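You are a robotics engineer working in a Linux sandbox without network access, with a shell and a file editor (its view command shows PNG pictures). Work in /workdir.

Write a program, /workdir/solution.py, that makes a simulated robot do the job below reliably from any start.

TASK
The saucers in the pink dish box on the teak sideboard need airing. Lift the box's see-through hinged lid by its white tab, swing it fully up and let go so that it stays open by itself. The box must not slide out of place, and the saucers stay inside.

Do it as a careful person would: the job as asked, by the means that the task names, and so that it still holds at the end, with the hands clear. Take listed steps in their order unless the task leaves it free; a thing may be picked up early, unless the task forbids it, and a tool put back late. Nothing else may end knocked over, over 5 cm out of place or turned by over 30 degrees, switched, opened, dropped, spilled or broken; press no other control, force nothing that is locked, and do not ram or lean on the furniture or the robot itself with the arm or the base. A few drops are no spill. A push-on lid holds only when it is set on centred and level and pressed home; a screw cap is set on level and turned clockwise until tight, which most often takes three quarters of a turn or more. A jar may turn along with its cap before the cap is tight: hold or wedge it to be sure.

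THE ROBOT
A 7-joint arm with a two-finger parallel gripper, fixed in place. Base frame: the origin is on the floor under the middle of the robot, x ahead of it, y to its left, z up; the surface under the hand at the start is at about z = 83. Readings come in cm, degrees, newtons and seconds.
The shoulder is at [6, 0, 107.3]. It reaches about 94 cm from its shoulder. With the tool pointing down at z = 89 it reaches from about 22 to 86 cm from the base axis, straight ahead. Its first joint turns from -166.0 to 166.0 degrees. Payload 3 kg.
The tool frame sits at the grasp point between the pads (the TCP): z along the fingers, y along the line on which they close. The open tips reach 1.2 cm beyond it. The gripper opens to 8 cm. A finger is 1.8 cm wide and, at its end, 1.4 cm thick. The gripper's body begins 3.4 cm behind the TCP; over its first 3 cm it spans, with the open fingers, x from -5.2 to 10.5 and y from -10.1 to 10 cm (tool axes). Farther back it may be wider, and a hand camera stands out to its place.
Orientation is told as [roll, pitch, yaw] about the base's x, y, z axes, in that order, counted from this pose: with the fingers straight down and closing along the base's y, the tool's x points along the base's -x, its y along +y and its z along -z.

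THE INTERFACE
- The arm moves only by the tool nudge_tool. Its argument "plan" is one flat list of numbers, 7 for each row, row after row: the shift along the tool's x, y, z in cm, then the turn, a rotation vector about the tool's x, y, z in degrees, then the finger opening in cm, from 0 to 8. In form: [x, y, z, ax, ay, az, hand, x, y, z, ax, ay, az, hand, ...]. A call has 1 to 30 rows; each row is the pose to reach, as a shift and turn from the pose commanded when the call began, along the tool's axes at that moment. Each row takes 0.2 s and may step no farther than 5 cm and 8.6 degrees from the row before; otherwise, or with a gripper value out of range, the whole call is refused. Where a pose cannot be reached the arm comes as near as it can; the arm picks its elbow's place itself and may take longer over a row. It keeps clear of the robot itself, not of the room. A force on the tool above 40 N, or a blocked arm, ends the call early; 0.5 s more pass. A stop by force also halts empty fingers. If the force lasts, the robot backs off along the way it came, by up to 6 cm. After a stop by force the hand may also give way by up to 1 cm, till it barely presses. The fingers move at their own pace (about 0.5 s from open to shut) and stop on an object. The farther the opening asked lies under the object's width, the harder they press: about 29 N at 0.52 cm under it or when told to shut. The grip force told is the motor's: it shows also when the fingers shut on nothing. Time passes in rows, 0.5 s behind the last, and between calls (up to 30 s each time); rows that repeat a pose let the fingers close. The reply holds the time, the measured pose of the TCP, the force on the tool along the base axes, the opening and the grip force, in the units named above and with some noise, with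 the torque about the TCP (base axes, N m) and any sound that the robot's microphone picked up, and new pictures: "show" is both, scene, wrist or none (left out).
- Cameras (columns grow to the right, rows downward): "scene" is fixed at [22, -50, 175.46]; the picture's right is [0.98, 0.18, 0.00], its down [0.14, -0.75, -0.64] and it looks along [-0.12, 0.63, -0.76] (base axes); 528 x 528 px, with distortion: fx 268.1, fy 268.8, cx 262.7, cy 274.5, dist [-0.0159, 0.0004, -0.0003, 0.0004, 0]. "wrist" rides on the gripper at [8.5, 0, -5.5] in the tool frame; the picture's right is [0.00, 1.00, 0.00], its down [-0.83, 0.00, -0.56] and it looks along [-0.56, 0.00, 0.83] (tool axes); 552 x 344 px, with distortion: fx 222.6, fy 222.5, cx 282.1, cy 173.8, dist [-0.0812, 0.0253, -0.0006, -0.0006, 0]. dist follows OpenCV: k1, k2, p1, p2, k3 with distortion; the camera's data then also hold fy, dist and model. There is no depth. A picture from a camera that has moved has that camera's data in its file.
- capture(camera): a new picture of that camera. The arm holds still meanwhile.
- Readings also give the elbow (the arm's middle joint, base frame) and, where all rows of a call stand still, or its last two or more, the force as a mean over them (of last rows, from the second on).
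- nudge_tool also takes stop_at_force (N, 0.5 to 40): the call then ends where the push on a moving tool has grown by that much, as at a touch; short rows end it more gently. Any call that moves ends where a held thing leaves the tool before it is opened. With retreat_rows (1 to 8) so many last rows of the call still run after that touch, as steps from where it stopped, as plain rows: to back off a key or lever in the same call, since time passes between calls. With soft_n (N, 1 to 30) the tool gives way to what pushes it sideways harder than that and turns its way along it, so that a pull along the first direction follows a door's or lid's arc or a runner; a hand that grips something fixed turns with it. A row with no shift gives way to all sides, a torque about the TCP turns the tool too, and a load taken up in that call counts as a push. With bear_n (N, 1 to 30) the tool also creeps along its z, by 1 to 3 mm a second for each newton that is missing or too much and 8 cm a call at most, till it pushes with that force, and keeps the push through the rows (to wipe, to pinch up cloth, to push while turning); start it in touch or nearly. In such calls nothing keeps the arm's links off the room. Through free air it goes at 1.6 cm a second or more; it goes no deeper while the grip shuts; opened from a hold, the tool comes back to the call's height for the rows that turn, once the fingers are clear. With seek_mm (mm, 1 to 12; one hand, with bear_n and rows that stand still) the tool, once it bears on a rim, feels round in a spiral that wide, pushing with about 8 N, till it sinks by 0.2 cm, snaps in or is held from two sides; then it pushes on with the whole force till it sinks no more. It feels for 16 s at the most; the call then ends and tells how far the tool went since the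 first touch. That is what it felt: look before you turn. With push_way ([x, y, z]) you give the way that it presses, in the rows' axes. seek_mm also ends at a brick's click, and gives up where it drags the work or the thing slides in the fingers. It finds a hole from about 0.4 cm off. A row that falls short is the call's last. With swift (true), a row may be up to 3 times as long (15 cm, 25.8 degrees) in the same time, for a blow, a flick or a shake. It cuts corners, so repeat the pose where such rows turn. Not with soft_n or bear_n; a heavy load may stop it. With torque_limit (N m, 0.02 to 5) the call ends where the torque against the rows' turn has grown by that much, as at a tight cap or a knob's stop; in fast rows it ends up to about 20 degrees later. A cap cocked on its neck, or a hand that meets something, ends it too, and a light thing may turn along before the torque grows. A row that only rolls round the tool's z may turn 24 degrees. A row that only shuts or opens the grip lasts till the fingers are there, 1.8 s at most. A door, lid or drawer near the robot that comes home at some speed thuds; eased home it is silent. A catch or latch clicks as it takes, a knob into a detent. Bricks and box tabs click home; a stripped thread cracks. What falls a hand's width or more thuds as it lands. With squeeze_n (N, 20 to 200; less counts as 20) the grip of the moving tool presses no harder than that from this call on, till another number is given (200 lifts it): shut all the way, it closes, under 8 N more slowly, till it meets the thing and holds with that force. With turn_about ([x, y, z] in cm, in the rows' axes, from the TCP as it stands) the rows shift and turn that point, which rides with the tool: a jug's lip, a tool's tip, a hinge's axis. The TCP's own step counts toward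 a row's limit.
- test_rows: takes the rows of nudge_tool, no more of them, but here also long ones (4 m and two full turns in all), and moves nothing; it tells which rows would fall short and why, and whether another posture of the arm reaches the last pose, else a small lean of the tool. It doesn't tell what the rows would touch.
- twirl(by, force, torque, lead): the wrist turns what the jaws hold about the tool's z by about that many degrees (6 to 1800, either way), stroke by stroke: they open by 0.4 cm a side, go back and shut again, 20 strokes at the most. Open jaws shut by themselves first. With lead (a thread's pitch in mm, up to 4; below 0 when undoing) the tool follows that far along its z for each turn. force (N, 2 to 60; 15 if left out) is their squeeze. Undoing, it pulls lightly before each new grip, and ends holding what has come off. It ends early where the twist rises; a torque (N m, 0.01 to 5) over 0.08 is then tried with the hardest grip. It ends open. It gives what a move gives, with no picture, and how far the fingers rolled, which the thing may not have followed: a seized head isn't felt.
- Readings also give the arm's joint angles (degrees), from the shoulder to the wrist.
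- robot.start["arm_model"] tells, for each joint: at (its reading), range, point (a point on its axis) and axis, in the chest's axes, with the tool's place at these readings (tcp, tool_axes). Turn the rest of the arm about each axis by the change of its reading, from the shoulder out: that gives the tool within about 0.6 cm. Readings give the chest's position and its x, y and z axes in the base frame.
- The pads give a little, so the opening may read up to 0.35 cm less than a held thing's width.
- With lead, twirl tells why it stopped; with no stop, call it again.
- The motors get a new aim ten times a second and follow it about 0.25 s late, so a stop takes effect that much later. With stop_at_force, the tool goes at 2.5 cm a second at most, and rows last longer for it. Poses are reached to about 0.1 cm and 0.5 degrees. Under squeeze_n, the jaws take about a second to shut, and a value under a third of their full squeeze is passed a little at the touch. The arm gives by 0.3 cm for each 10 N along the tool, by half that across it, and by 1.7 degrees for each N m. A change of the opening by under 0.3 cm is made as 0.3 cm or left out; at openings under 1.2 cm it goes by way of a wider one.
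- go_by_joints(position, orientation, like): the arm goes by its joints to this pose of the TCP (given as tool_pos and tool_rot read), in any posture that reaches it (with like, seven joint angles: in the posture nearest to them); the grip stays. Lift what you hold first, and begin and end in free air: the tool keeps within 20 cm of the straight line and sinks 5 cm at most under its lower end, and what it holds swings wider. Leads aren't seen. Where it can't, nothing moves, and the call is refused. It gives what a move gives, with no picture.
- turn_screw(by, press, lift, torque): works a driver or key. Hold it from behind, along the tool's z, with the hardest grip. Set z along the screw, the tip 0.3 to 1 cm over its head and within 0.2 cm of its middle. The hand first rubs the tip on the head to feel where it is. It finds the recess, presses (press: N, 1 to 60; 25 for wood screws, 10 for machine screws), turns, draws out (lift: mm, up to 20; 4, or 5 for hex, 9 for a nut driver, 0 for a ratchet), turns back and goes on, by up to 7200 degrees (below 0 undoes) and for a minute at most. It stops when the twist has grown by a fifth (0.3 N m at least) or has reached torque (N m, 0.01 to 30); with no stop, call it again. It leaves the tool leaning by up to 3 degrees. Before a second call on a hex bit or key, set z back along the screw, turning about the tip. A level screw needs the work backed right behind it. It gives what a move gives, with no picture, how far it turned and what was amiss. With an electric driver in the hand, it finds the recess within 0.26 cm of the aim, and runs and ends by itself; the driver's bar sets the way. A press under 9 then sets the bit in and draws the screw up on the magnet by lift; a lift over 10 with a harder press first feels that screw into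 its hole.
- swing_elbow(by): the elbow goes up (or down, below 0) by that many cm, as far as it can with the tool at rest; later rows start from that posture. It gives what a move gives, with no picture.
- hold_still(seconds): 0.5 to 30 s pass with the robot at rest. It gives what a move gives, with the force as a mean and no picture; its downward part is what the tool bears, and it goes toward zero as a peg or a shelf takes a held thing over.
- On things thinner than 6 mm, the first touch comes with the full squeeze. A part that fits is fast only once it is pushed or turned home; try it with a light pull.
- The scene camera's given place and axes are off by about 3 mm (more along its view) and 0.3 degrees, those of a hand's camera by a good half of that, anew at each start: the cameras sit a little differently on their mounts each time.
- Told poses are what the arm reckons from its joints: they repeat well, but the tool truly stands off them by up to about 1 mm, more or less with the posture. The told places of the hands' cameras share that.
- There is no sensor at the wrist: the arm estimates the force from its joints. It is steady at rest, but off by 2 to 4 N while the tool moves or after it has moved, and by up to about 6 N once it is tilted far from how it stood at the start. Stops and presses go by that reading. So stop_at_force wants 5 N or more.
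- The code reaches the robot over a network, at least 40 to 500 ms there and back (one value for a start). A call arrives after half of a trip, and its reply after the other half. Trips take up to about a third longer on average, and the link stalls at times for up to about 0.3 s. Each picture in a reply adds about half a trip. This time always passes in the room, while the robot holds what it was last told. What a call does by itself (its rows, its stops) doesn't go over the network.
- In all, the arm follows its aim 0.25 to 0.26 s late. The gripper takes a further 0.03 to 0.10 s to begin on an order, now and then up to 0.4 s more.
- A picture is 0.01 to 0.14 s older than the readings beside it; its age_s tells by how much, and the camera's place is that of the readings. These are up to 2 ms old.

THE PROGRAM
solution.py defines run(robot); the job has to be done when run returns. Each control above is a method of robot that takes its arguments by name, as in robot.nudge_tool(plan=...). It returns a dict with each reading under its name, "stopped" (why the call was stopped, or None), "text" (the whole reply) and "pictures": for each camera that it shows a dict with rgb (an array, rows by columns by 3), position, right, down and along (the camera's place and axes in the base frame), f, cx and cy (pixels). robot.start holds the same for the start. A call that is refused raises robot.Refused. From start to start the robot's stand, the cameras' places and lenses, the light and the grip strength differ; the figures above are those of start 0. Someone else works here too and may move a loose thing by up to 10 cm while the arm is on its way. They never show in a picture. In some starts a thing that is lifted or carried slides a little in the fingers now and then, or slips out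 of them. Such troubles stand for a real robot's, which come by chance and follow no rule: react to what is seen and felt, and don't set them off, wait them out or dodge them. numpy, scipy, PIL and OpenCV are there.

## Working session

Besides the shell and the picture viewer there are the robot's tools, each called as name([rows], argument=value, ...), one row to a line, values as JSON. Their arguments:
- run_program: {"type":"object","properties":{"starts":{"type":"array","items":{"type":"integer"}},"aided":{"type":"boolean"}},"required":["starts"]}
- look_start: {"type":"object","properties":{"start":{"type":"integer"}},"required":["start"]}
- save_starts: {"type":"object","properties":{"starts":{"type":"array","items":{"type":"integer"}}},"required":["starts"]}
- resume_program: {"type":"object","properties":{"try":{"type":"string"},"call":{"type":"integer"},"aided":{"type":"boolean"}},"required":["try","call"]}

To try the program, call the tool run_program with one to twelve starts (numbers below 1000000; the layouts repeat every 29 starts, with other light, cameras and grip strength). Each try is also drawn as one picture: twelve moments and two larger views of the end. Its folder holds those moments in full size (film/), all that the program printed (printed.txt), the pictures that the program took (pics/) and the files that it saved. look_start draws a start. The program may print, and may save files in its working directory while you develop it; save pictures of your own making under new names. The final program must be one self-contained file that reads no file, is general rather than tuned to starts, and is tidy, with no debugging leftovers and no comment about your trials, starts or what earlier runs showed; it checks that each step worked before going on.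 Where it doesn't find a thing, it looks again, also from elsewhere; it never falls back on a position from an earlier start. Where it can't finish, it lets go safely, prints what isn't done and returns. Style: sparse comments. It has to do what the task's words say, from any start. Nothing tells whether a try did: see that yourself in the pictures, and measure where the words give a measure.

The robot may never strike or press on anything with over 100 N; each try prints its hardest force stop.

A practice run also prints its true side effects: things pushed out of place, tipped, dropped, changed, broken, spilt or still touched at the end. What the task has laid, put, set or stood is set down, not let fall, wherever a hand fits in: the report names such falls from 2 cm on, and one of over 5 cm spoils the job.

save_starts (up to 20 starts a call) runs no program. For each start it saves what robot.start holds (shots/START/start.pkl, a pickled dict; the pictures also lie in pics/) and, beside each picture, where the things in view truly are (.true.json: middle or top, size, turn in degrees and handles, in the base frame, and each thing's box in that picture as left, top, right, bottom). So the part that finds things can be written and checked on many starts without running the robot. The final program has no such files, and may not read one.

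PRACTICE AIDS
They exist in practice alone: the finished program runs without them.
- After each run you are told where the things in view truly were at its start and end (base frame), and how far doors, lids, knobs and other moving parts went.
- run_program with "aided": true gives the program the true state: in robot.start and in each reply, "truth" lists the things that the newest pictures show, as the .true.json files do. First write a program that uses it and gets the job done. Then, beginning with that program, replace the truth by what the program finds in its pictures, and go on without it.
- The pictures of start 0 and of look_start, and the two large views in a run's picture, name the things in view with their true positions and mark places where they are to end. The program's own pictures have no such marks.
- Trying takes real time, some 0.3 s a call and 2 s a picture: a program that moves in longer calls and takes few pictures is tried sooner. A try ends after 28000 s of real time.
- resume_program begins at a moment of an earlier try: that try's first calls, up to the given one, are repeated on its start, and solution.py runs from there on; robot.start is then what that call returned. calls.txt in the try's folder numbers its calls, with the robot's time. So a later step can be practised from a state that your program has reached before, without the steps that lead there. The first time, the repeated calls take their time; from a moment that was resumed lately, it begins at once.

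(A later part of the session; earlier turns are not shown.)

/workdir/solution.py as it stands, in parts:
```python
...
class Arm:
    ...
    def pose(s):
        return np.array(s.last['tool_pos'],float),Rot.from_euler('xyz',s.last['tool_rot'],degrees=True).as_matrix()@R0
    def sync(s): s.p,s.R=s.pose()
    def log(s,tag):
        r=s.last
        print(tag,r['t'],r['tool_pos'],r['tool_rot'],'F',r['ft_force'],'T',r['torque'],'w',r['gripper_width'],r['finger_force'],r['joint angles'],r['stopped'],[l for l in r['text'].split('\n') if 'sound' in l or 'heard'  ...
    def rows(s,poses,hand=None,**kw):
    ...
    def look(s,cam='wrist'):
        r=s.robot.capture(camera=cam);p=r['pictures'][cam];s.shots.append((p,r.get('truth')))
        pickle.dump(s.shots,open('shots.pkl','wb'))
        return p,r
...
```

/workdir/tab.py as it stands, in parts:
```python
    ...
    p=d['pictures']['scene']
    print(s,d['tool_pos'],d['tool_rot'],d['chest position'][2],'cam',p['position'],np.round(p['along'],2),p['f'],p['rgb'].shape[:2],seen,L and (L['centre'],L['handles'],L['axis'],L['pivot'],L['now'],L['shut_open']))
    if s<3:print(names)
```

View /workdir/pics/a.png

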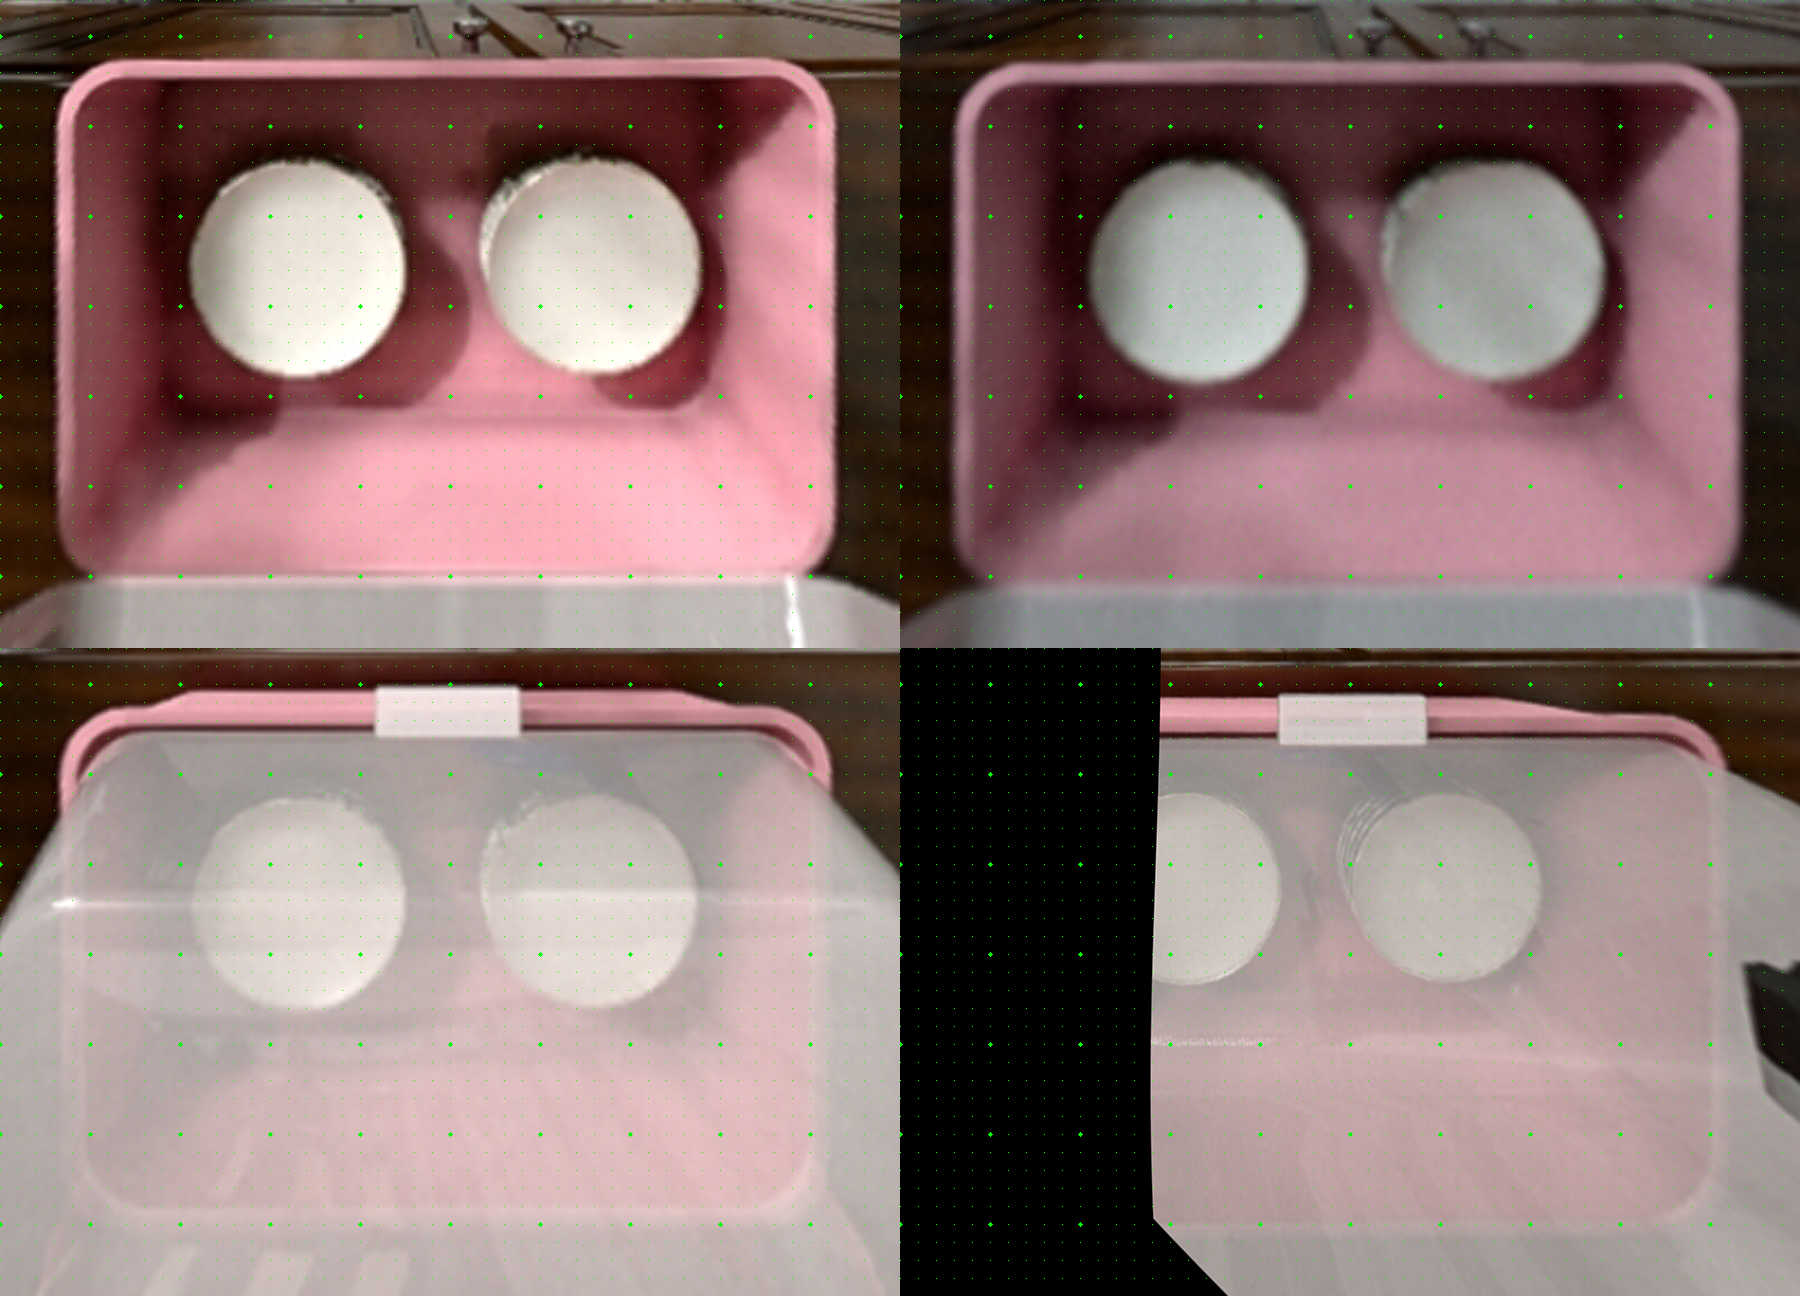

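```bash
cd /workdir; cat > main.py <<'E'
"""Open the pink dish box: pinch its white tab, swing the lid up to its stop, let go.

Where the lid's rear corner meets something behind the box, the box is eased
forward by just the room that the lid needs, and always by less than 5 cm.
Lengths are in cm, angles in degrees.
"""
from collections import namedtuple

import cv2
import numpy as np
from scipy.optimize import least_squares
from scipy.spatial import ConvexHull
from scipy.spatial.transform import Rotation

X, Y, Z = np.eye(3)

# The box's shape, from the middle of its hinge: x to the rear, y along the hinge, z up.
TAB_FRONT, TAB_BACK, TAB_HALF, TAB_BOTTOM, TAB_TOP = -29.5, -27.0, 4.0, 0.3, 0.9
TAB = np.array([TAB_FRONT, 0.0, (TAB_BOTTOM + TAB_TOP) / 2])
RIM_FRONT, RIM_HALF, RIM_TOP = -28.45, 21.55, -0.3
LID_FRONT = -27.1
LID_SECTIONS = ((0.0, 13.3, 20.3), (14.6, 11.4, 18.2))  # height, half depth, half length
LID_CORNER_RADIUS = 3.0
HEEL = np.array([-1.66, 0.0, 13.95])  # the lid's rear top corner
BOX_MIDDLE = np.array([-13.7, 0.0, 0.0])
HINGE_HEIGHT = 12.8
OPEN_ANGLE = 60.0

SURFACE_Z = 83.0
OPEN_ENOUGH = 58.0
OUT_OF_PLACE = 5.0
MAX_SHIFT = 4.6
HEEL_CLEARANCE = 0.15
FINGER_REACH = 1.2
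GAP_FOR_TAB = 2.6
HELD_WIDTH = (0.4, 1.1)
ATTEMPTS = 5


def turn(axis, degrees):
    return Rotation.from_rotvec(np.radians(degrees) * axis).as_matrix()


DOWN = np.diag([-1.0, 1.0, -1.0])
DOWN_SIDEWAYS = turn(Z, 90) @ DOWN
LEVEL = turn(Y, -90) @ DOWN_SIDEWAYS


class Box(namedtuple("Box", "x y z yaw angle")):
    """The middle of the hinge, the box's heading and how far the lid is open."""

    @property
    def hinge(self):
        return np.array(self[:3])

    @property
    def axes(self):
        return turn(Z, self.yaw)

    @property
    def lid_axes(self):
        return self.axes @ turn(Y, self.angle)

    def on_box(self, points):
        return self.hinge + np.asarray(points, float) @ self.axes.T

    def on_lid(self, points):
        return self.hinge + np.asarray(points, float) @ self.lid_axes.T

    def moved(self, shift):
        return Box(*(self.hinge + shift), self.yaw, self.angle)

    def at(self, angle):
        return self._replace(angle=angle)


# ---------------------------------------------------------------- seeing

class Picture:
    def __init__(self, data):
        self.data = data
        self.position = np.array(data["position"], float)
        self.axes = np.array([data["right"], data["down"], data["along"]], float)
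        rgb = cv2.GaussianBlur(data["rgb"].astype(np.float32), (0, 0), 0.7)
        red, green, blue = cv2.split(rgb / self.white_level(rgb))
        self.white = 2 * green - red
        self.pink = (red + blue) / 2 - green
        self.pink_mask = ((red - green > 0.08 * (red + green)) & (blue > 0.95 * green)
                          & (red > 0.4)).astype(np.float32)

    @staticmethod
    def white_level(rgb):
        """The colour of bright, nearly neutral things in this light."""
        pixels = rgb.reshape(-1, 3)
        darkest = pixels.min(axis=1)
        bright = pixels[darkest >= np.percentile(darkest, 65)] + 1.0
        greenness = bright[:, 1] / bright[:, [0, 2]].mean(axis=1)
        neutral = bright[greenness >= np.median(greenness)]
        tint = np.median(neutral / neutral.mean(axis=1, keepdims=True), axis=0)
        return (tint * max(np.percentile(darkest, 95), 40)).astype(np.float32)

    def project(self, points):
        d = self.data
        local = (np.asarray(points, float) - self.position) @ self.axes.T
        depth = np.maximum(local[..., 2], 1e-3)
        x, y = np.clip(local[..., 0] / depth, -2, 2), np.clip(local[..., 1] / depth, -2, 2)
        k1, k2, p1, p2, k3 = d.get("dist", np.zeros(5))
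        r2 = np.minimum(x * x + y * y, 3.2)
        radial = 1 + r2 * (k1 + r2 * (k2 + r2 * k3))
        u = x * radial + 2 * p1 * x * y + p2 * (r2 + 2 * x * x)
        v = y * radial + 2 * p2 * x * y + p1 * (r2 + 2 * y * y)
        return np.stack([d["f"] * u + d["cx"], d.get("fy", d["f"]) * v + d["cy"]], axis=-1)

    def sample(self, channel, pixels):
        """Values at a grid of pixels; NaN outside the picture."""
        return cv2.remap(getattr(self, channel), pixels.astype(np.float32), None, cv2.INTER_LINEAR,
                         borderMode=cv2.BORDER_CONSTANT, borderValue=np.nan)


def level_grid(middle, half, step):
    ticks = np.arange(-half, half + step / 2, step)
    x, y = np.meshgrid(ticks, ticks, indexing="ij")
    return np.stack([x, y, np.zeros_like(x)], axis=-1) + middle


def top_view(pictures, channel, grid):
    """A channel laid onto a level grid, averaged over the pictures that show each cell."""
    views = np.array([p.sample(channel, p.project(grid)) for p in pictures])
    return np.nansum(views, axis=0) / np.maximum(np.isfinite(views).sum(axis=0), 1)


def find_pink(pictures):
    """A rough place for the box: the largest pink patch within reach, or None."""
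    grid = level_grid((SURFACE_Z + HINGE_HEIGHT / 2) * Z, 100, 1.0)
    pink = top_view(pictures, "pink_mask", grid) * (np.hypot(grid[..., 0], grid[..., 1]) < 95)
    density = cv2.GaussianBlur(pink.astype(np.float32), (0, 0), 10)
    if density.max() < 0.02:
        return None
    peak = grid[np.unravel_index(density.argmax(), density.shape)]
    weight = pink * (np.linalg.norm(grid - peak, axis=-1) < 35)
    middle = (grid * weight[..., None]).sum(axis=(0, 1)) / weight.sum()
    return Box(*(middle - BOX_MIDDLE)[:2], SURFACE_Z + HINGE_HEIGHT, 0.0, 0.0)


def find_tab(pictures, guess, half, heights):
    """The shut box whose tab best shows as a white plate across a pink rim, or None."""
    step = 0.3
    offsets = level_grid(np.zeros(3), 15, step)

    def mean_over(view, yaw, x0, x1, y0, y1):
        local = offsets @ turn(Z, yaw)
        kernel = ((local[..., 0] >= x0) & (local[..., 0] <= x1)
                  & (local[..., 1] >= y0) & (local[..., 1] <= y1)).astype(np.float32)
        return cv2.filter2D(view, -1, kernel / kernel.sum())

    best, best_score = None, 0.1
    for height in heights:
        grid = level_grid(guess.on_box([TAB_FRONT, 0, TAB_TOP + height]), half + 12, step)
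        white = top_view(pictures, "white", grid).astype(np.float32)
        pink = top_view(pictures, "pink", grid + (RIM_TOP - TAB_TOP) * Z).astype(np.float32)
        for yaw in guess.yaw + np.arange(-36, 37, 6):
            plate = np.minimum(mean_over(white, yaw, 0.1, 2.2, -3.8, -1.0),
                               mean_over(white, yaw, 0.1, 2.2, 1.0, 3.8))
            around = np.maximum.reduce([mean_over(white, yaw, 0.0, 2.0, -6.0, -4.2),
                                        mean_over(white, yaw, 0.0, 2.0, 4.2, 6.0),
                                        mean_over(white, yaw, -1.2, -0.2, -4.0, 4.0)])
            rim = np.minimum(mean_over(pink, yaw, 1.0, 1.9, -14, -5),
                             mean_over(pink, yaw, 1.0, 1.9, 5, 14))
            score = np.maximum(plate - around, 0) * np.clip(rim / 0.15, 0, 1.5)
            if score.max() > best_score:
                best_score = score.max()
                front = grid[np.unravel_index(score.argmax(), score.shape)]
                best = Box(*(front - turn(Z, yaw) @ [TAB_FRONT, 0, TAB_TOP]), yaw, 0.0)
    return best


# A straight piece of outline; the channel is higher on the side that `inward` points to.
Edge = namedtuple("Edge", "part channel start end inward")


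def lid_edges(picture, box):
    """The tab's outline as this camera sees it, and the lid's lower front edge."""
    eye = (picture.position - box.hinge) @ box.lid_axes
    z = TAB_BOTTOM if eye[0] < TAB_FRONT else TAB_TOP
    edges = [Edge("tab", "white", (TAB_FRONT, y, z), (TAB_FRONT, y + 3.2, z), X + Z)
             for y in (-3.3, 0.1)]
    for side in (-1, 1):
        y = side * TAB_HALF
        z = TAB_BOTTOM if side * eye[1] > TAB_HALF else TAB_TOP
        edges.append(Edge("tab", "white", (TAB_FRONT + 0.2, y, z), (TAB_BACK - 0.6, y, z), -side * Y))
    edges += [Edge("lid", "white", (LID_FRONT, y, 0), (LID_FRONT, y + 3, 0), X + Z)
              for y in (-16.5, -13, -9.5, 6.5, 10, 13.5)]
    return edges


def rim_edges():
    edges = [Edge("rim", "pink", (RIM_FRONT, y, RIM_TOP), (RIM_FRONT, y + 4, RIM_TOP), X)
             for y in (-17.5, -13.5, -9.5, 5.5, 9.5, 13.5)]
    edges += [Edge("rim", "pink", (x, side * RIM_HALF, RIM_TOP), (x + 4, side * RIM_HALF, RIM_TOP),
                   -side * Y) for side in (-1, 1) for x in (-24, -20, -16)]
    return edges


def place(box, edge, points):
    return box.on_box(points) if edge.part == "rim" else box.on_lid(points)


def measure_edge(picture, box, edge, reach):
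    """Where the edge's middle shows within `reach` of the model: (pixel, normal), or None."""
    points = np.linspace(edge.start, edge.end, 13)
    pixels = picture.project(place(box, edge, points))
    along = pixels[-1] - pixels[0]
    normal = np.array([-along[1], along[0]]) / max(np.linalg.norm(along), 1e-6)
    inner = picture.project(place(box, edge, points[6] + 0.1 * edge.inward))
    normal *= np.sign(normal @ (inner - pixels[6]))
    distance = np.linalg.norm(place(box, edge, points[6]) - picture.position)
    span = max(reach * picture.data["f"] / distance, 2.5)
    offsets = np.arange(-span - 1, span + 1.1, 0.25)
    profile = picture.sample(edge.channel, pixels[:, None] + offsets[:, None] * normal).mean(axis=0)
    if np.isnan(profile).any():
        return None
    offsets, rise = offsets[4:-4], profile[8:] - profile[:-8]
    peak = np.argmax(rise * (1 - 0.4 * (offsets / span) ** 2))
    if rise[peak] < 0.04 or peak in (0, len(rise) - 1):
        return None
    weight = np.maximum(rise - 0.6 * rise[peak], 0) * (abs(offsets - offsets[peak]) < 2)
    return pixels[6] + normal * np.average(offsets, weights=weight), normal


def refine(pictures, box, edges_of, free, reaches):
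    """Fit the free fields of the box to its edges.

    Also gives, for each picture, the parts of the edges that agree with the fit.
    """
    misses, found = [], []
    for reach in reaches:
        found = [(picture, edge, *hit) for picture in pictures for edge in edges_of(picture, box)
                 if (hit := measure_edge(picture, box, edge, reach))]

        def changed(change):
            return box._replace(**{name: getattr(box, name) + c for name, c in zip(free, change)})

        def residuals(change):
            trial = changed(change)
            return np.array([
                normal @ (picture.project(place(trial, edge, np.add(edge.start, edge.end) / 2)) - pixel)
                for picture, edge, pixel, normal in found] + list(0.05 * change))

        fit = least_squares(residuals, np.zeros(len(free)), loss="soft_l1", f_scale=0.7)
        box, misses = changed(fit.x), fit.fun
    return box, [[edge.part for (seen_in, edge, *_), miss in zip(found, misses)
                  if seen_in is picture and abs(miss) < 2.2] for picture in pictures]


def lid_corners():
    arc = np.radians(np.arange(0, 91, 30))
    r = LID_CORNER_RADIUS
    return BOX_MIDDLE + np.array([
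        (sx * (depth - r + r * np.cos(a)), sy * (length - r + r * np.sin(a)), height)
        for height, depth, length in LID_SECTIONS for sx in (-1, 1) for sy in (-1, 1) for a in arc])


def outline_contrast(picture, box):
    """How much paler the picture is just inside the lid's outline than just outside."""
    corners = box.on_lid(lid_corners())
    local = (corners - picture.position) @ picture.axes.T
    ring = corners[ConvexHull(local[:, :2] / local[:, 2:]).vertices]
    ring = np.vstack([ring, ring[:1]])
    length = np.r_[0, np.cumsum(np.linalg.norm(np.diff(ring, axis=0), axis=1))]
    even = np.linspace(0, length[-1], 200, endpoint=False)
    pixels = picture.project(np.stack([np.interp(even, length, c) for c in ring.T], axis=1))
    along = np.roll(pixels, -1, axis=0) - np.roll(pixels, 1, axis=0)
    inward = along[:, ::-1] * [-1, 1] / (np.linalg.norm(along, axis=1, keepdims=True) + 1e-6)
    offsets = np.array([1, 2, 3, 4, -1, -2, -3, -4])
    values = picture.sample("white", pixels[:, None] + offsets[:, None] * inward[:, None])
    rise = np.nan_to_num(values[:, :4].mean(axis=1) - values[:, 4:].mean(axis=1))
    return np.clip(rise, -0.1, 0.4).mean()


def measure_opened(pictures, guess):
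    """The box's place and its lid's angle, whatever that is, or None."""
    box, parts = refine(pictures, guess, lambda *_: rim_edges(), ("x", "y", "yaw"), (2.0, 0.8, 0.5))
    if sum(map(len, parts)) < 5:
        return None
    angles = np.arange(-2, OPEN_ANGLE + 8, 0.5)
    contrast = [np.mean([outline_contrast(p, box.at(a)) for p in pictures]) for a in angles]
    if max(contrast) < 0.08:
        return None
    return refine(pictures, box.at(angles[np.argmax(contrast)]), lid_edges, ("angle",), (0.6, 0.4))[0]


# ---------------------------------------------------------------- moving

class Halted(Exception):
    """The arm did not get where it was sent."""


class Arm:
    """Takes poses in the base frame and sends them as rows in the tool's frame."""

    def __init__(self, robot):
        self.robot = robot
        self.reply = robot.start
        self.opening = 8.0
        self.position, self.axes = self.measured()

    def measured(self):
        angles = Rotation.from_euler("xyz", self.reply["tool_rot"], degrees=True)
        return np.array(self.reply["tool_pos"], float), angles.as_matrix() @ DOWN

    @property
    def holds_tab(self):
        return self.opening == 0 and HELD_WIDTH[0] < self.reply["gripper_width"] < HELD_WIDTH[1]

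    def follow(self, poses, **options):
        """Run through the poses; False if the arm stopped or fell short."""
        for first in range(0, len(poses), 30):
            rows = poses[first:first + 30]
            plan = [float(value) for position, axes in rows for value in (
                *(position - self.position) @ self.axes,
                *Rotation.from_matrix(self.axes.T @ axes).as_rotvec(degrees=True), self.opening)]
            self.reply = self.robot.nudge_tool(plan=plan, **options)
            self.position, self.axes = rows[-1]
            if self.reply["stopped"] or np.linalg.norm(self.measured()[0] - self.position) > 1.0:
                self.position, self.axes = self.measured()
                return False
        return True

    def move(self, position, axes=None, step=3.5, **options):
        axes = self.axes if axes is None else axes
        shift = position - self.position
        twist = Rotation.from_matrix(axes @ self.axes.T).as_rotvec()
        count = int(max(np.linalg.norm(shift) / step, np.degrees(np.linalg.norm(twist)) / 7)) + 1
        return self.follow([(self.position + t * shift, Rotation.from_rotvec(t * twist).as_matrix() @ self.axes)
                            for t in np.arange(1, count + 1) / count], **options)

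    def go(self, position, axes=None):
        """A move through free air, which has to arrive."""
        if not self.move(position, axes):
            raise Halted(self.reply["stopped"] or "a pose is out of reach")

    def set_fingers(self, opening):
        self.opening = opening
        self.move(self.position)

    def look(self, camera="wrist"):
        return Picture(self.robot.capture(camera=camera)["pictures"][camera])
E
cat main.py - > solution.py <<'E'

import pickle
def run(robot):
    a=Arm(robot);S=[]
    def L(r): return [x for x in r['truth'] if x['name']=='pink dish box lid'][0]
    def tb(r):
        l=L(r);return Box(*l['pivot'],np.degrees(np.arctan2(-l['axis'][0],l['axis'][1])),l['now'])
    def look(tag):
        r=robot.capture(camera='wrist');S.append((tag,r['pictures']['wrist'],tuple(tb(r))));pickle.dump(S,open('shots.pkl','wb'))
        print(tag,np.round(tb(r),2),[x['now'] for x in r['truth'] if 'slat' in x['name']][:1],a.reply['joint angles']);return tb(r)
    rng=np.random.default_rng(int(abs(robot.start['tool_pos'][0])*100))
    box=home=tb(robot.start)
    front=lambda b:a.go(b.on_box([-39,-13,37]),DOWN_SIDEWAYS)
    top=lambda b:a.go(b.on_box([-22,-12,39]),DOWN_SIDEWAYS)
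    a.go(box.on_box([-39,-13,37]));front(box);look('front')
    a.go(box.on_lid(TAB+[-4.2,0,17]),turn(Y,-10)@DOWN_SIDEWAYS);look('v2')
    a.go(box.on_lid(TAB+[-8,0,7]),turn(Y,-60)@DOWN_SIDEWAYS);look('v3')
    G=TAB+[-0.2,0,0]
    wall=home.x+6.85-0.1
    for t in (rng.uniform(2,25),rng.uniform(25,52),60):
        a.opening=2.6
        a.go(box.on_lid(G-4*X),box.lid_axes@LEVEL)
        a.move(box.on_lid(G),step=0.6,stop_at_force=8);a.set_fingers(0)
        bs=[home.at(u).moved(-X*max(0,home.at(min(u,60)).on_lid(HEEL)[0]-wall)) for u in list(np.linspace(box.angle,t,29)[1:])+([60.5,60] if t==60 else [])]
        a.follow([(b.on_lid(G),b.lid_axes@LEVEL) for b in bs]);box=bs[-1];print(a.reply['stopped'],a.reply['ft_force'])
        a.set_fingers(2.6);a.go(box.on_lid(G-7*X))
        a.opening=8
        front(box);box=look('front');top(box);look('top')
        if t<60:
            front(box);a.go(box.on_lid(TAB+[-8,0,7]),box.lid_axes@turn(Y,-60)@DOWN_SIDEWAYS);look('v3')
E
```

```text
(no output)
```

run_program(starts=[9,10,11,19,27,29], aided=true)

```text
start 9: the program ran to its end; ended at 84 s after 43 calls; force stops 0; side effects: none; picture: runs/010_start9/film.png
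truly, at the start (base frame, cm): pink dish box lid middle [41.7, 50.0, 105.4], turned to -0.0 degrees (shut 0.0, open 60.0); back blind slat middle [67.0, 39.6, 145.5], turned to 0.0 degrees (shut -2.0, open 70.0); back blind slat middle [67.0, 47.2, 145.5], turned to 0.0 degrees (shut -2.0, open 70.0); back blind slat middle [67.0, 31.9, 145.5], turned to 0.0 degrees (shut -2.0, open 70.0); back blind slat middle [67.0, 54.9, 145.5], turned to 0.0 degrees (shut -2.0, open 70.0); back blind slat middle [67.0, 24.3, 145.5], turned to 0.0 degrees (shut -2.0, open 70.0)
truly, at the end (base frame, cm): pink dish box lid middle [52.5, 50.1, 112.7], turned to 60.0 degrees (shut 0.0, open 60.0); back blind slat middle [67.0, 39.6, 145.5], turned to 1.2 degrees (shut -2.0, open 70.0); back blind slat middle [67.0, 31.9, 145.5], turned to 1.2 degrees (shut -2.0, open 70.0); back blind slat middle [67.0, 47.2, 145.5], turned to 1.2 degrees (shut -2.0, open 70.0); back blind slat middle [67.0, 24.3, 145.5], turned to 1.2 degrees (shut -2.0, open 70.0); back blind slat middle [67.0, 54.9, 145.5], turned to 1.2 degrees (shut -2.0, open 70.0); back blind slat middle [67.0, 16.6, 145.5], turned to 1.2 degrees (shut -2.0, open 70.0)
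truly, parts that move: pink dish box lid turns from 0 (shut) to 60 (open) degrees: -0 at the start, -0 to 60 on the way, 60 at the end; back blind slat turns from -2 (shut) to 70 (open) degrees: 0 at the start, 0 to 1.2 on the way, 1.2 at the end; back blind slat turns from -2 (shut) to 70 (open) degrees: 0 at the start, 0 to 1.2 on the way, 1.2 at the end; back blind slat turns from -2 (shut) to 70 (open) degrees: 0 at the start, 0 to 1.2 on the way, 1.2 at the end; back blind slat turns from -2 (shut) to 70 (open) degrees: 0 at the start, 0 to 1.2 on the way, 1.2 at the end; back blind slat turns from -2 (shut) to 70 (open) degrees: 0 at the start, 0 to 1.2 on the way, 1.2 at the end; back blind slat turns from -2 (shut) to 70 (open) degrees: 0 at the start, 0 to 1.2 on the way, 1.2 at the end; back blind slat turns from -2 (shut) to 70 (open) degrees: 0 at the start, 0 to 1.2 on the way, 1.2 at the end
front [55.7 50.  95.8 -0.  -0. ] [] [80.7, -26.7, -4.7, 107.5, -2.1, 99.4, -13.8]
v2 [55.7 50.  95.8 -0.  -0. ] [] [76.9, -7.6, -1.5, 118.8, -10.6, 66.5, -10.5]
v3 [55.7 50.  95.8 -0.  -0. ] [] [80.0, 2.5, 14.1, 130.2, -65.2, 73.4, 40.1]
None [0.6, 3.6, -2.9]
front [55.7 50.  95.8 -0.  23.2] [] [88.7, -27.6, -10.2, 107.7, -4.5, 99.3, -11.3]
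top [55.7 50.  95.8 -0.  23.2] [0.0] [84.3, -12.0, -25.7, 89.2, -4.9, 101.8, -31.9]
v3 [55.7 50.  95.8 -0.  23.2] [] [84.0, -9.6, -2.7, 119.3, -39.8, 69.4, 5.8]
None [-1.5, 3.8, -3.3]
front [55.7 50.  95.8 -0.  30.1] [] [90.7, -27.7, -11.6, 107.7, -5.2, 99.2, -10.6]
top [55.7 50.  95.8 -0.  30.1] [0.0] [86.3, -12.4, -27.0, 89.5, -5.5, 101.6, -31.4]
v3 [55.7 50.  95.8 -0.  30.1] [] [85.2, -8.9, -8.4, 112.2, -31.7, 72.2, -4.3]
None [-1.0, 1.9, -0.7]
front [51.2 50.1 95.8 -0.  60. ] [] [89.8, -28.7, -6.2, 108.8, -3.0, 99.7, -6.3]
top [51.2 50.1 95.8 -0.  60. ] [1.2] [84.4, -16.2, -20.3, 93.7, -5.6, 101.6, -26.4]

start 10: the program ran to its end; ended at 83 s after 43 calls; force stops 0; side effects: none; picture: runs/010_start10/film.png
truly, at the start (base frame, cm): pink dish box lid middle [36.7, 55.0, 105.4], turned to -0.0 degrees (shut 0.0, open 60.0)
truly, at the end (base frame, cm): pink dish box lid middle [47.5, 55.0, 112.7], turned to 60.0 degrees (shut 0.0, open 60.0); back blind slat middle [62.0, 44.6, 145.5], turned to 0.9 degrees (shut -2.0, open 70.0); back blind slat middle [62.0, 36.9, 145.5], turned to 0.9 degrees (shut -2.0, open 70.0); back blind slat middle [62.0, 52.2, 145.5], turned to 0.9 degrees (shut -2.0, open 70.0); back blind slat middle [62.0, 29.3, 145.5], turned to 0.9 degrees (shut -2.0, open 70.0); back blind slat middle [62.0, 59.9, 145.5], turned to 0.9 degrees (shut -2.0, open 70.0); back blind slat middle [62.0, 21.6, 145.5], turned to 0.9 degrees (shut -2.0, open 70.0)
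truly, parts that move: pink dish box lid turns from 0 (shut) to 60 (open) degrees: -0 at the start, -0 to 60 on the way, 60 at the end; back blind slat turns from -2 (shut) to 70 (open) degrees: 0 at the start, 0 to 0.9 on the way, 0.9 at the end; back blind slat turns from -2 (shut) to 70 (open) degrees: 0 at the start, 0 to 0.9 on the way, 0.9 at the end; back blind slat turns from -2 (shut) to 70 (open) degrees: 0 at the start, 0 to 0.9 on the way, 0.9 at the end; back blind slat turns from -2 (shut) to 70 (open) degrees: 0 at the start, 0 to 0.9 on the way, 0.9 at the end; back blind slat turns from -2 (shut) to 70 (open) degrees: 0 at the start, 0 to 0.9 on the way, 0.9 at the end; back blind slat turns from -2 (shut) to 70 (open) degrees: 0 at the start, 0 to 0.9 on the way, 0.9 at the end; back blind slat turns from -2 (shut) to 70 (open) degrees: 0 at the start, 0 to 0.9 on the way, 0.9 at the end
front [50.7 55.  95.8 -0.  -0. ] [] [109.8, -22.2, -20.4, 101.9, -7.5, 98.9, -0.4]
v2 [50.7 55.  95.8 -0.  -0. ] [] [106.5, -0.9, -24.7, 110.7, -11.1, 69.0, -4.2]
v3 [50.7 55.  95.8 -0.  -0. ] [] [118.6, 11.4, -20.4, 119.2, -58.1, 74.9, 37.8]
None [-2.3, 0.9, 1.6]
front [50.7 55.  95.8 -0.   2. ] [] [118.9, -23.8, -26.7, 101.9, -10.5, 99.1, 2.5]
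top [50.7 55.  95.8 -0.   2. ] [0.0] [115.8, -12.0, -45.6, 86.1, -8.6, 102.1, -20.9]
v3 [50.7 55.  95.8 -0.   2. ] [] [113.6, 9.4, -15.8, 118.9, -57.4, 75.1, 35.8]
None [2.1, 2.5, -5.0]
front [50.5 55.  95.8 -0.  37.7] [] [118.8, -23.4, -26.1, 101.8, -10.3, 99.5, 2.6]
top [50.5 55.  95.8 -0.  37.7] [0.0] [113.8, -11.5, -43.7, 86.1, -8.2, 102.4, -21.4]
v3 [50.5 55.  95.8 -0.  37.7] [0.0] [109.8, 0.3, -32.5, 95.5, -22.0, 79.8, -9.8]
None [-2.1, 0.5, -1.7]
front [46.2 55.  95.8 -0.  60. ] [] [113.8, -22.5, -18.5, 102.5, -7.4, 98.9, 5.4]
top [46.2 55.  95.8 -0.  60. ] [0.9] [107.4, -14.0, -33.0, 90.0, -7.8, 101.8, -16.5]

start 11: the program ran to its end; ended at 71 s after 43 calls; force stops 0; side effects: none; picture: runs/010_start11/film.png
truly, at the start (base frame, cm): pink dish box lid middle [36.7, 50.0, 105.4], turned to -0.0 degrees (shut 0.0, open 60.0); back blind slat middle [62.0, 39.6, 145.5], turned to 0.0 degrees (shut -2.0, open 70.0); back blind slat middle [62.0, 47.2, 145.5], turned to 0.0 degrees (shut -2.0, open 70.0); back blind slat middle [62.0, 31.9, 145.5], turned to 0.0 degrees (shut -2.0, open 70.0); back blind slat middle [62.0, 54.9, 145.5], turned to 0.0 degrees (shut -2.0, open 70.0)
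truly, at the end (base frame, cm): pink dish box lid middle [47.5, 50.1, 112.7], turned to 60.0 degrees (shut 0.0, open 60.0); back blind slat middle [62.0, 39.6, 145.5], turned to 1.9 degrees (shut -2.0, open 70.0); back blind slat middle [62.0, 31.9, 145.5], turned to 1.9 degrees (shut -2.0, open 70.0); back blind slat middle [62.0, 47.2, 145.5], turned to 1.9 degrees (shut -2.0, open 70.0); back blind slat middle [62.0, 24.3, 145.5], turned to 1.9 degrees (shut -2.0, open 70.0); back blind slat middle [62.0, 54.9, 145.5], turned to 1.9 degrees (shut -2.0, open 70.0); back blind slat middle [62.0, 16.6, 145.5], turned to 1.9 degrees (shut -2.0, open 70.0)
truly, parts that move: pink dish box lid turns from 0 (shut) to 60 (open) degrees: -0 at the start, -0 to 60 on the way, 60 at the end; back blind slat turns from -2 (shut) to 70 (open) degrees: 0 at the start, 0 to 1.9 on the way, 1.9 at the end; back blind slat turns from -2 (shut) to 70 (open) degrees: 0 at the start, 0 to 1.9 on the way, 1.9 at the end; back blind slat turns from -2 (shut) to 70 (open) degrees: 0 at the start, 0 to 1.9 on the way, 1.9 at the end; back blind slat turns from -2 (shut) to 70 (open) degrees: 0 at the start, 0 to 1.9 on the way, 1.9 at the end; back blind slat turns from -2 (shut) to 70 (open) degrees: 0 at the start, 0 to 1.9 on the way, 1.9 at the end; back blind slat turns from -2 (shut) to 70 (open) degrees: 0 at the start, 0 to 1.9 on the way, 1.9 at the end; back blind slat turns from -2 (shut) to 70 (open) degrees: 0 at the start, 0 to 1.9 on the way, 1.9 at the end
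front [50.7 50.  95.8 -0.  -0. ] [] [90.5, -28.6, -6.3, 108.7, -2.9, 100.0, -5.7]
v2 [50.7 50.  95.8 -0.  -0. ] [] [85.6, -9.3, -4.4, 120.4, -11.4, 67.8, -4.5]
v3 [50.7 50.  95.8 -0.  -0. ] [] [88.8, 3.4, 11.6, 128.7, -61.7, 77.9, 41.8]
None [3.0, -0.9, -1.5]
front [50.7 50.  95.8 -0.   4.3] [] [99.7, -29.6, -12.3, 109.0, -6.2, 99.9, -2.3]
top [50.7 50.  95.8 -0.   4.3] [0.0] [94.7, -18.2, -27.4, 94.1, -8.3, 102.0, -23.2]
v3 [50.7 50.  95.8 -0.   4.3] [] [93.1, -0.8, 5.3, 128.4, -57.7, 75.5, 36.2]
None [3.5, -0.7, -4.0]
front [49.5 49.9 95.8 -0.  42. ] [] [93.7, -29.2, -6.9, 109.2, -3.5, 99.7, -2.8]
top [49.5 49.9 95.8 -0.  42. ] [0.1] [88.5, -18.4, -21.5, 95.4, -6.8, 101.8, -23.2]
v3 [49.5 49.9 95.8 -0.  42. ] [0.1] [86.0, -6.9, -11.7, 100.1, -18.7, 82.4, -13.6]
None [-1.8, -1.0, 1.0]
front [46.2 50.1 95.8 -0.  60. ] [] [96.3, -29.7, -5.4, 109.8, -2.8, 99.5, 1.2]
top [46.2 50.1 95.8 -0.  60. ] [1.9] [90.8, -20.7, -19.6, 97.6, -6.8, 101.8, -19.0]

start 19: the program ran to its end; ended at 78 s after 43 calls; force stops 0; side effects: none; picture: runs/010_start19/film.png
truly, at the start (base frame, cm): pink dish box lid middle [36.7, 55.0, 105.4], turned to -0.0 degrees (shut 0.0, open 60.0); back blind slat middle [62.0, 29.3, 145.5], turned to 0.0 degrees (shut -2.0, open 70.0); back blind slat middle [62.0, 21.6, 145.5], turned to 0.0 degrees (shut -2.0, open 70.0); back blind slat middle [62.0, 36.9, 145.5], turned to 0.0 degrees (shut -2.0, open 70.0); back blind slat middle [62.0, 14.0, 145.5], turned to 0.0 degrees (shut -2.0, open 70.0); back blind slat middle [62.0, 44.6, 145.5], turned to 0.0 degrees (shut -2.0, open 70.0); back blind slat middle [62.0, 6.4, 145.5], turned to 0.0 degrees (shut -2.0, open 70.0); back blind slat middle [62.0, 52.2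, 145.5], turned to 0.0 degrees (shut -2.0, open 70.0); back blind slat middle [62.0, -1.3, 145.5], turned to 0.0 degrees (shut -2.0, open 70.0); first back window middle [77.9, 22.4, 140.7], turned to 0.0 degrees (shut 0.0, open 60.0); back blind slat middle [62.0, 59.9, 145.5], turned to 0.0 degrees (shut -2.0, open 70.0); back blind slat middle [62.0, -8.9, 145.5], turned to 0.0 degrees (shut -2.0, open 70.0)
truly, at the end (base frame, cm): pink dish box lid middle [47.5, 55.0, 112.7], turned to 60.0 degrees (shut 0.0, open 60.0); back blind slat middle [62.0, 44.6, 145.5], turned to 1.1 degrees (shut -2.0, open 70.0); back blind slat middle [62.0, 36.9, 145.5], turned to 1.1 degrees (shut -2.0, open 70.0); back blind slat middle [62.0, 52.2, 145.5], turned to 1.1 degrees (shut -2.0, open 70.0); back blind slat middle [62.0, 29.3, 145.5], turned to 1.1 degrees (shut -2.0, open 70.0); back blind slat middle [62.0, 59.9, 145.5], turned to 1.1 degrees (shut -2.0, open 70.0); back blind slat middle [62.0, 21.6, 145.5], turned to 1.1 degrees (shut -2.0, open 70.0)
truly, parts that move: pink dish box lid turns from 0 (shut) to 60 (open) degrees: -0 at the start, -0 to 60 on the way, 60 at the end; back blind slat turns from -2 (shut) to 70 (open) degrees: 0 at the start, 0 to 1.1 on the way, 1.1 at the end; back blind slat turns from -2 (shut) to 70 (open) degrees: 0 at the start, 0 to 1.1 on the way, 1.1 at the end; back blind slat turns from -2 (shut) to 70 (open) degrees: 0 at the start, 0 to 1.1 on the way, 1.1 at the end; back blind slat turns from -2 (shut) to 70 (open) degrees: 0 at the start, 0 to 0 on the way, 0 at the end; back blind slat turns from -2 (shut) to 70 (open) degrees: 0 at the start, 0 to 1.1 on the way, 1.1 at the end; back blind slat turns from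 -2 (shut) to 70 (open) degrees: 0 at the start, 0 to 0 on the way, 0 at the end; back blind slat turns from -2 (shut) to 70 (open) degrees: 0 at the start, 0 to 1.1 on the way, 1.1 at the end
front [50.7 55.  95.8 -0.  -0. ] [] [57.6, -21.6, 18.3, 101.9, 6.9, 98.8, -14.3]
v2 [50.7 55.  95.8 -0.  -0. ] [] [55.5, -0.8, 26.2, 110.7, -10.2, 68.9, -4.8]
v3 [50.7 55.  95.8 -0.  -0. ] [] [68.3, 13.2, 33.4, 118.2, -66.0, 83.5, 41.5]
None [-1.3, -6.4, 1.9]
front [50.7 55.  95.8 -0.   2.5] [] [71.5, -20.3, 8.1, 102.0, 2.9, 98.4, -10.5]
top [50.7 55.  95.8 -0.   2.5] [0.0] [63.5, -7.7, -1.2, 86.1, 0.0, 101.7, -27.7]
v3 [50.7 55.  95.8 -0.   2.5] [] [69.4, 10.3, 30.8, 118.3, -63.1, 80.7, 38.1]
None [2.2, -3.4, -6.0]
front [50.6 55.  95.8 -0.  37.3] [] [70.3, -20.8, 9.6, 102.1, 3.4, 98.3, -10.4]
top [50.6 55.  95.8 -0.  37.3] [0.0] [62.2, -8.2, 0.3, 86.8, -0.1, 101.3, -27.7]
v3 [50.6 55.  95.8 -0.  37.3] [0.0] [65.0, 0.6, 12.8, 95.2, -22.7, 80.3, -9.0]
None [-3.9, -3.1, -3.2]
front [46.2 55.  95.8 -0.  60. ] [] [70.3, -21.7, 13.3, 102.6, 5.1, 98.5, -6.6]
top [46.2 55.  95.8 -0.  60. ] [1.1] [62.6, -11.3, 3.7, 90.0, 0.9, 101.4, -23.6]

start 27: the program ran to its end; ended at 91 s after 43 calls; force stops 0; side effects: none; picture: runs/010_start27/film.png
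truly, at the start (base frame, cm): pink dish box lid middle [36.7, 50.0, 105.4], turned to -0.0 degrees (shut 0.0, open 60.0)
truly, at the end (base frame, cm): pink dish box lid middle [47.5, 50.1, 112.7], turned to 60.0 degrees (shut 0.0, open 60.0); back blind slat middle [62.0, 39.6, 145.5], turned to 1.0 degrees (shut -2.0, open 70.0); back blind slat middle [62.0, 31.9, 145.5], turned to 1.0 degrees (shut -2.0, open 70.0); back blind slat middle [62.0, 47.2, 145.5], turned to 1.0 degrees (shut -2.0, open 70.0); back blind slat middle [62.0, 24.3, 145.5], turned to 1.0 degrees (shut -2.0, open 70.0); back blind slat middle [62.0, 54.9, 145.5], turned to 1.0 degrees (shut -2.0, open 70.0); back blind slat middle [62.0, 16.6, 145.5], turned to 1.0 degrees (shut -2.0, open 70.0)
truly, parts that move: pink dish box lid turns from 0 (shut) to 60 (open) degrees: -0 at the start, -0 to 60 on the way, 60 at the end; back blind slat turns from -2 (shut) to 70 (open) degrees: 0 at the start, 0 to 1 on the way, 1 at the end; back blind slat turns from -2 (shut) to 70 (open) degrees: 0 at the start, 0 to 1 on the way, 1 at the end; back blind slat turns from -2 (shut) to 70 (open) degrees: 0 at the start, 0 to 1 on the way, 1 at the end; back blind slat turns from -2 (shut) to 70 (open) degrees: 0 at the start, 0 to 1 on the way, 1 at the end; back blind slat turns from -2 (shut) to 70 (open) degrees: 0 at the start, 0 to 1 on the way, 1 at the end; back blind slat turns from -2 (shut) to 70 (open) degrees: 0 at the start, 0 to 1 on the way, 1 at the end; back blind slat turns from -2 (shut) to 70 (open) degrees: 0 at the start, 0 to 1 on the way, 1 at the end
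front [50.7 50.  95.8 -0.  -0. ] [] [89.8, -28.6, -5.8, 108.8, -2.7, 99.8, -5.9]
v2 [50.7 50.  95.8 -0.  -0. ] [] [86.7, -9.3, -5.5, 120.5, -11.6, 67.7, -4.3]
v3 [50.7 50.  95.8 -0.  -0. ] [] [89.9, 3.5, 10.5, 128.5, -61.3, 77.9, 41.8]
None [0.5, -2.4, 1.7]
front [50.7 50.  95.8 -0.  21.5] [] [97.9, -29.4, -11.1, 109.0, -5.5, 99.9, -3.1]
top [50.7 50.  95.8 -0.  21.5] [0.0] [95.2, -18.1, -27.8, 94.1, -8.6, 102.1, -23.4]
v3 [50.7 50.  95.8 -0.  21.5] [] [92.0, -10.0, -3.3, 120.6, -41.0, 73.5, 12.5]
None [2.9, -1.0, -4.0]
front [47.8 50.  95.8 -0.  50.7] [] [96.3, -29.6, -6.9, 109.6, -3.4, 99.6, -0.5]
top [47.8 50.  95.8 -0.  50.7] [0.2] [92.6, -20.1, -22.6, 96.7, -7.5, 101.9, -20.5]
v3 [47.8 50.  95.8 -0.  50.7] [0.2] [87.3, -1.4, -19.4, 88.2, -8.9, 89.7, -22.5]
None [-2.7, 0.2, -0.1]
front [46.2 50.1 95.8 -0.  60. ] [] [100.2, -29.5, -7.9, 109.4, -4.1, 100.1, 2.4]
top [46.2 50.1 95.8 -0.  60. ] [1.0] [97.2, -21.3, -24.0, 97.3, -8.7, 102.6, -17.5]

start 29: the program ran to its end; ended at 76 s after 43 calls; force stops 0; side effects: none; picture: runs/010_start29/film.png
truly, at the start (base frame, cm): pink dish box lid middle [41.7, 50.0, 105.4], turned to -0.0 degrees (shut 0.0, open 60.0); back blind slat middle [67.0, 16.6, 145.5], turned to 0.0 degrees (shut -2.0, open 70.0); back blind slat middle [67.0, 24.3, 145.5], turned to 0.0 degrees (shut -2.0, open 70.0); back blind slat middle [67.0, 9.0, 145.5], turned to 0.0 degrees (shut -2.0, open 70.0); back blind slat middle [67.0, 31.9, 145.5], turned to 0.0 degrees (shut -2.0, open 70.0); back blind slat middle [67.0, 1.4, 145.5], turned to 0.0 degrees (shut -2.0, open 70.0); back blind slat middle [67.0, 39.6, 145.5], turned to 0.0 degrees (shut -2.0, open 70.0); back blind slat middle [67.0, -6.3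, 145.5], turned to 0.0 degrees (shut -2.0, open 70.0); back blind slat middle [67.0, 47.2, 145.5], turned to 0.0 degrees (shut -2.0, open 70.0)
truly, at the end (base frame, cm): pink dish box lid middle [52.5, 50.0, 112.7], turned to 60.0 degrees (shut 0.0, open 60.0); back blind slat middle [67.0, 39.6, 145.5], turned to 1.9 degrees (shut -2.0, open 70.0); back blind slat middle [67.0, 31.9, 145.5], turned to 1.9 degrees (shut -2.0, open 70.0); back blind slat middle [67.0, 47.2, 145.5], turned to 1.9 degrees (shut -2.0, open 70.0); back blind slat middle [67.0, 24.3, 145.5], turned to 1.9 degrees (shut -2.0, open 70.0); back blind slat middle [67.0, 54.9, 145.5], turned to 1.9 degrees (shut -2.0, open 70.0); back blind slat middle [67.0, 16.6, 145.5], turned to 1.9 degrees (shut -2.0, open 70.0)
truly, parts that move: pink dish box lid turns from 0 (shut) to 60 (open) degrees: -0 at the start, -0 to 60 on the way, 60 at the end; back blind slat turns from -2 (shut) to 70 (open) degrees: 0 at the start, 0 to 1.9 on the way, 1.9 at the end; back blind slat turns from -2 (shut) to 70 (open) degrees: 0 at the start, 0 to 1.9 on the way, 1.9 at the end; back blind slat turns from -2 (shut) to 70 (open) degrees: 0 at the start, 0 to 0 on the way, 0 at the end; back blind slat turns from -2 (shut) to 70 (open) degrees: 0 at the start, 0 to 1.9 on the way, 1.9 at the end; back blind slat turns from -2 (shut) to 70 (open) degrees: 0 at the start, 0 to 0 on the way, 0 at the end; back blind slat turns from -2 (shut) to 70 (open) degrees: 0 at the start, 0 to 1.9 on the way, 1.9 at the end; back blind slat turns from -2 (shut) to 70 (open) degrees: 0 at the start, 0 to 0 on the way, 0 at the end
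front [55.7 50.  95.8 -0.  -0. ] [] [48.7, -28.3, 17.1, 107.1, 8.2, 100.2, -24.8]
v2 [55.7 50.  95.8 -0.  -0. ] [] [45.6, -8.7, 28.1, 118.9, -5.7, 66.0, -14.4]
v3 [55.7 50.  95.8 -0.  -0. ] [] [47.3, 3.4, 47.3, 130.1, -66.4, 74.8, 40.5]
None [0.5, 5.1, -0.7]
front [55.7 50.  95.8 -0.   2.9] [] [62.0, -27.2, 8.1, 107.6, 3.8, 99.3, -20.4]
top [55.7 50.  95.8 -0.   2.9] [0.0] [55.3, -10.8, -1.1, 89.5, -0.3, 101.3, -36.0]
v3 [55.7 50.  95.8 -0.   2.9] [] [52.2, -0.5, 40.3, 130.0, -62.2, 71.1, 35.9]
None [-3.5, 2.8, 1.4]
front [55.7 50.  95.8 -0.  27.1] [] [61.7, -27.3, 8.3, 107.7, 4.0, 99.1, -20.5]
top [55.7 50.  95.8 -0.  27.1] [0.0] [55.0, -11.0, -0.8, 89.8, -0.2, 101.1, -35.9]
v3 [55.7 50.  95.8 -0.  27.1] [] [55.1, -10.3, 21.3, 116.1, -30.3, 68.1, -3.5]
None [-4.7, 1.5, -0.6]
front [51.2 50.  95.8 -0.  60. ] [] [54.8, -30.2, 16.9, 108.6, 8.5, 100.5, -18.9]
top [51.2 50.  95.8 -0.  60. ] [1.9] [48.5, -15.3, 8.1, 93.9, 2.1, 101.5, -33.2]
```

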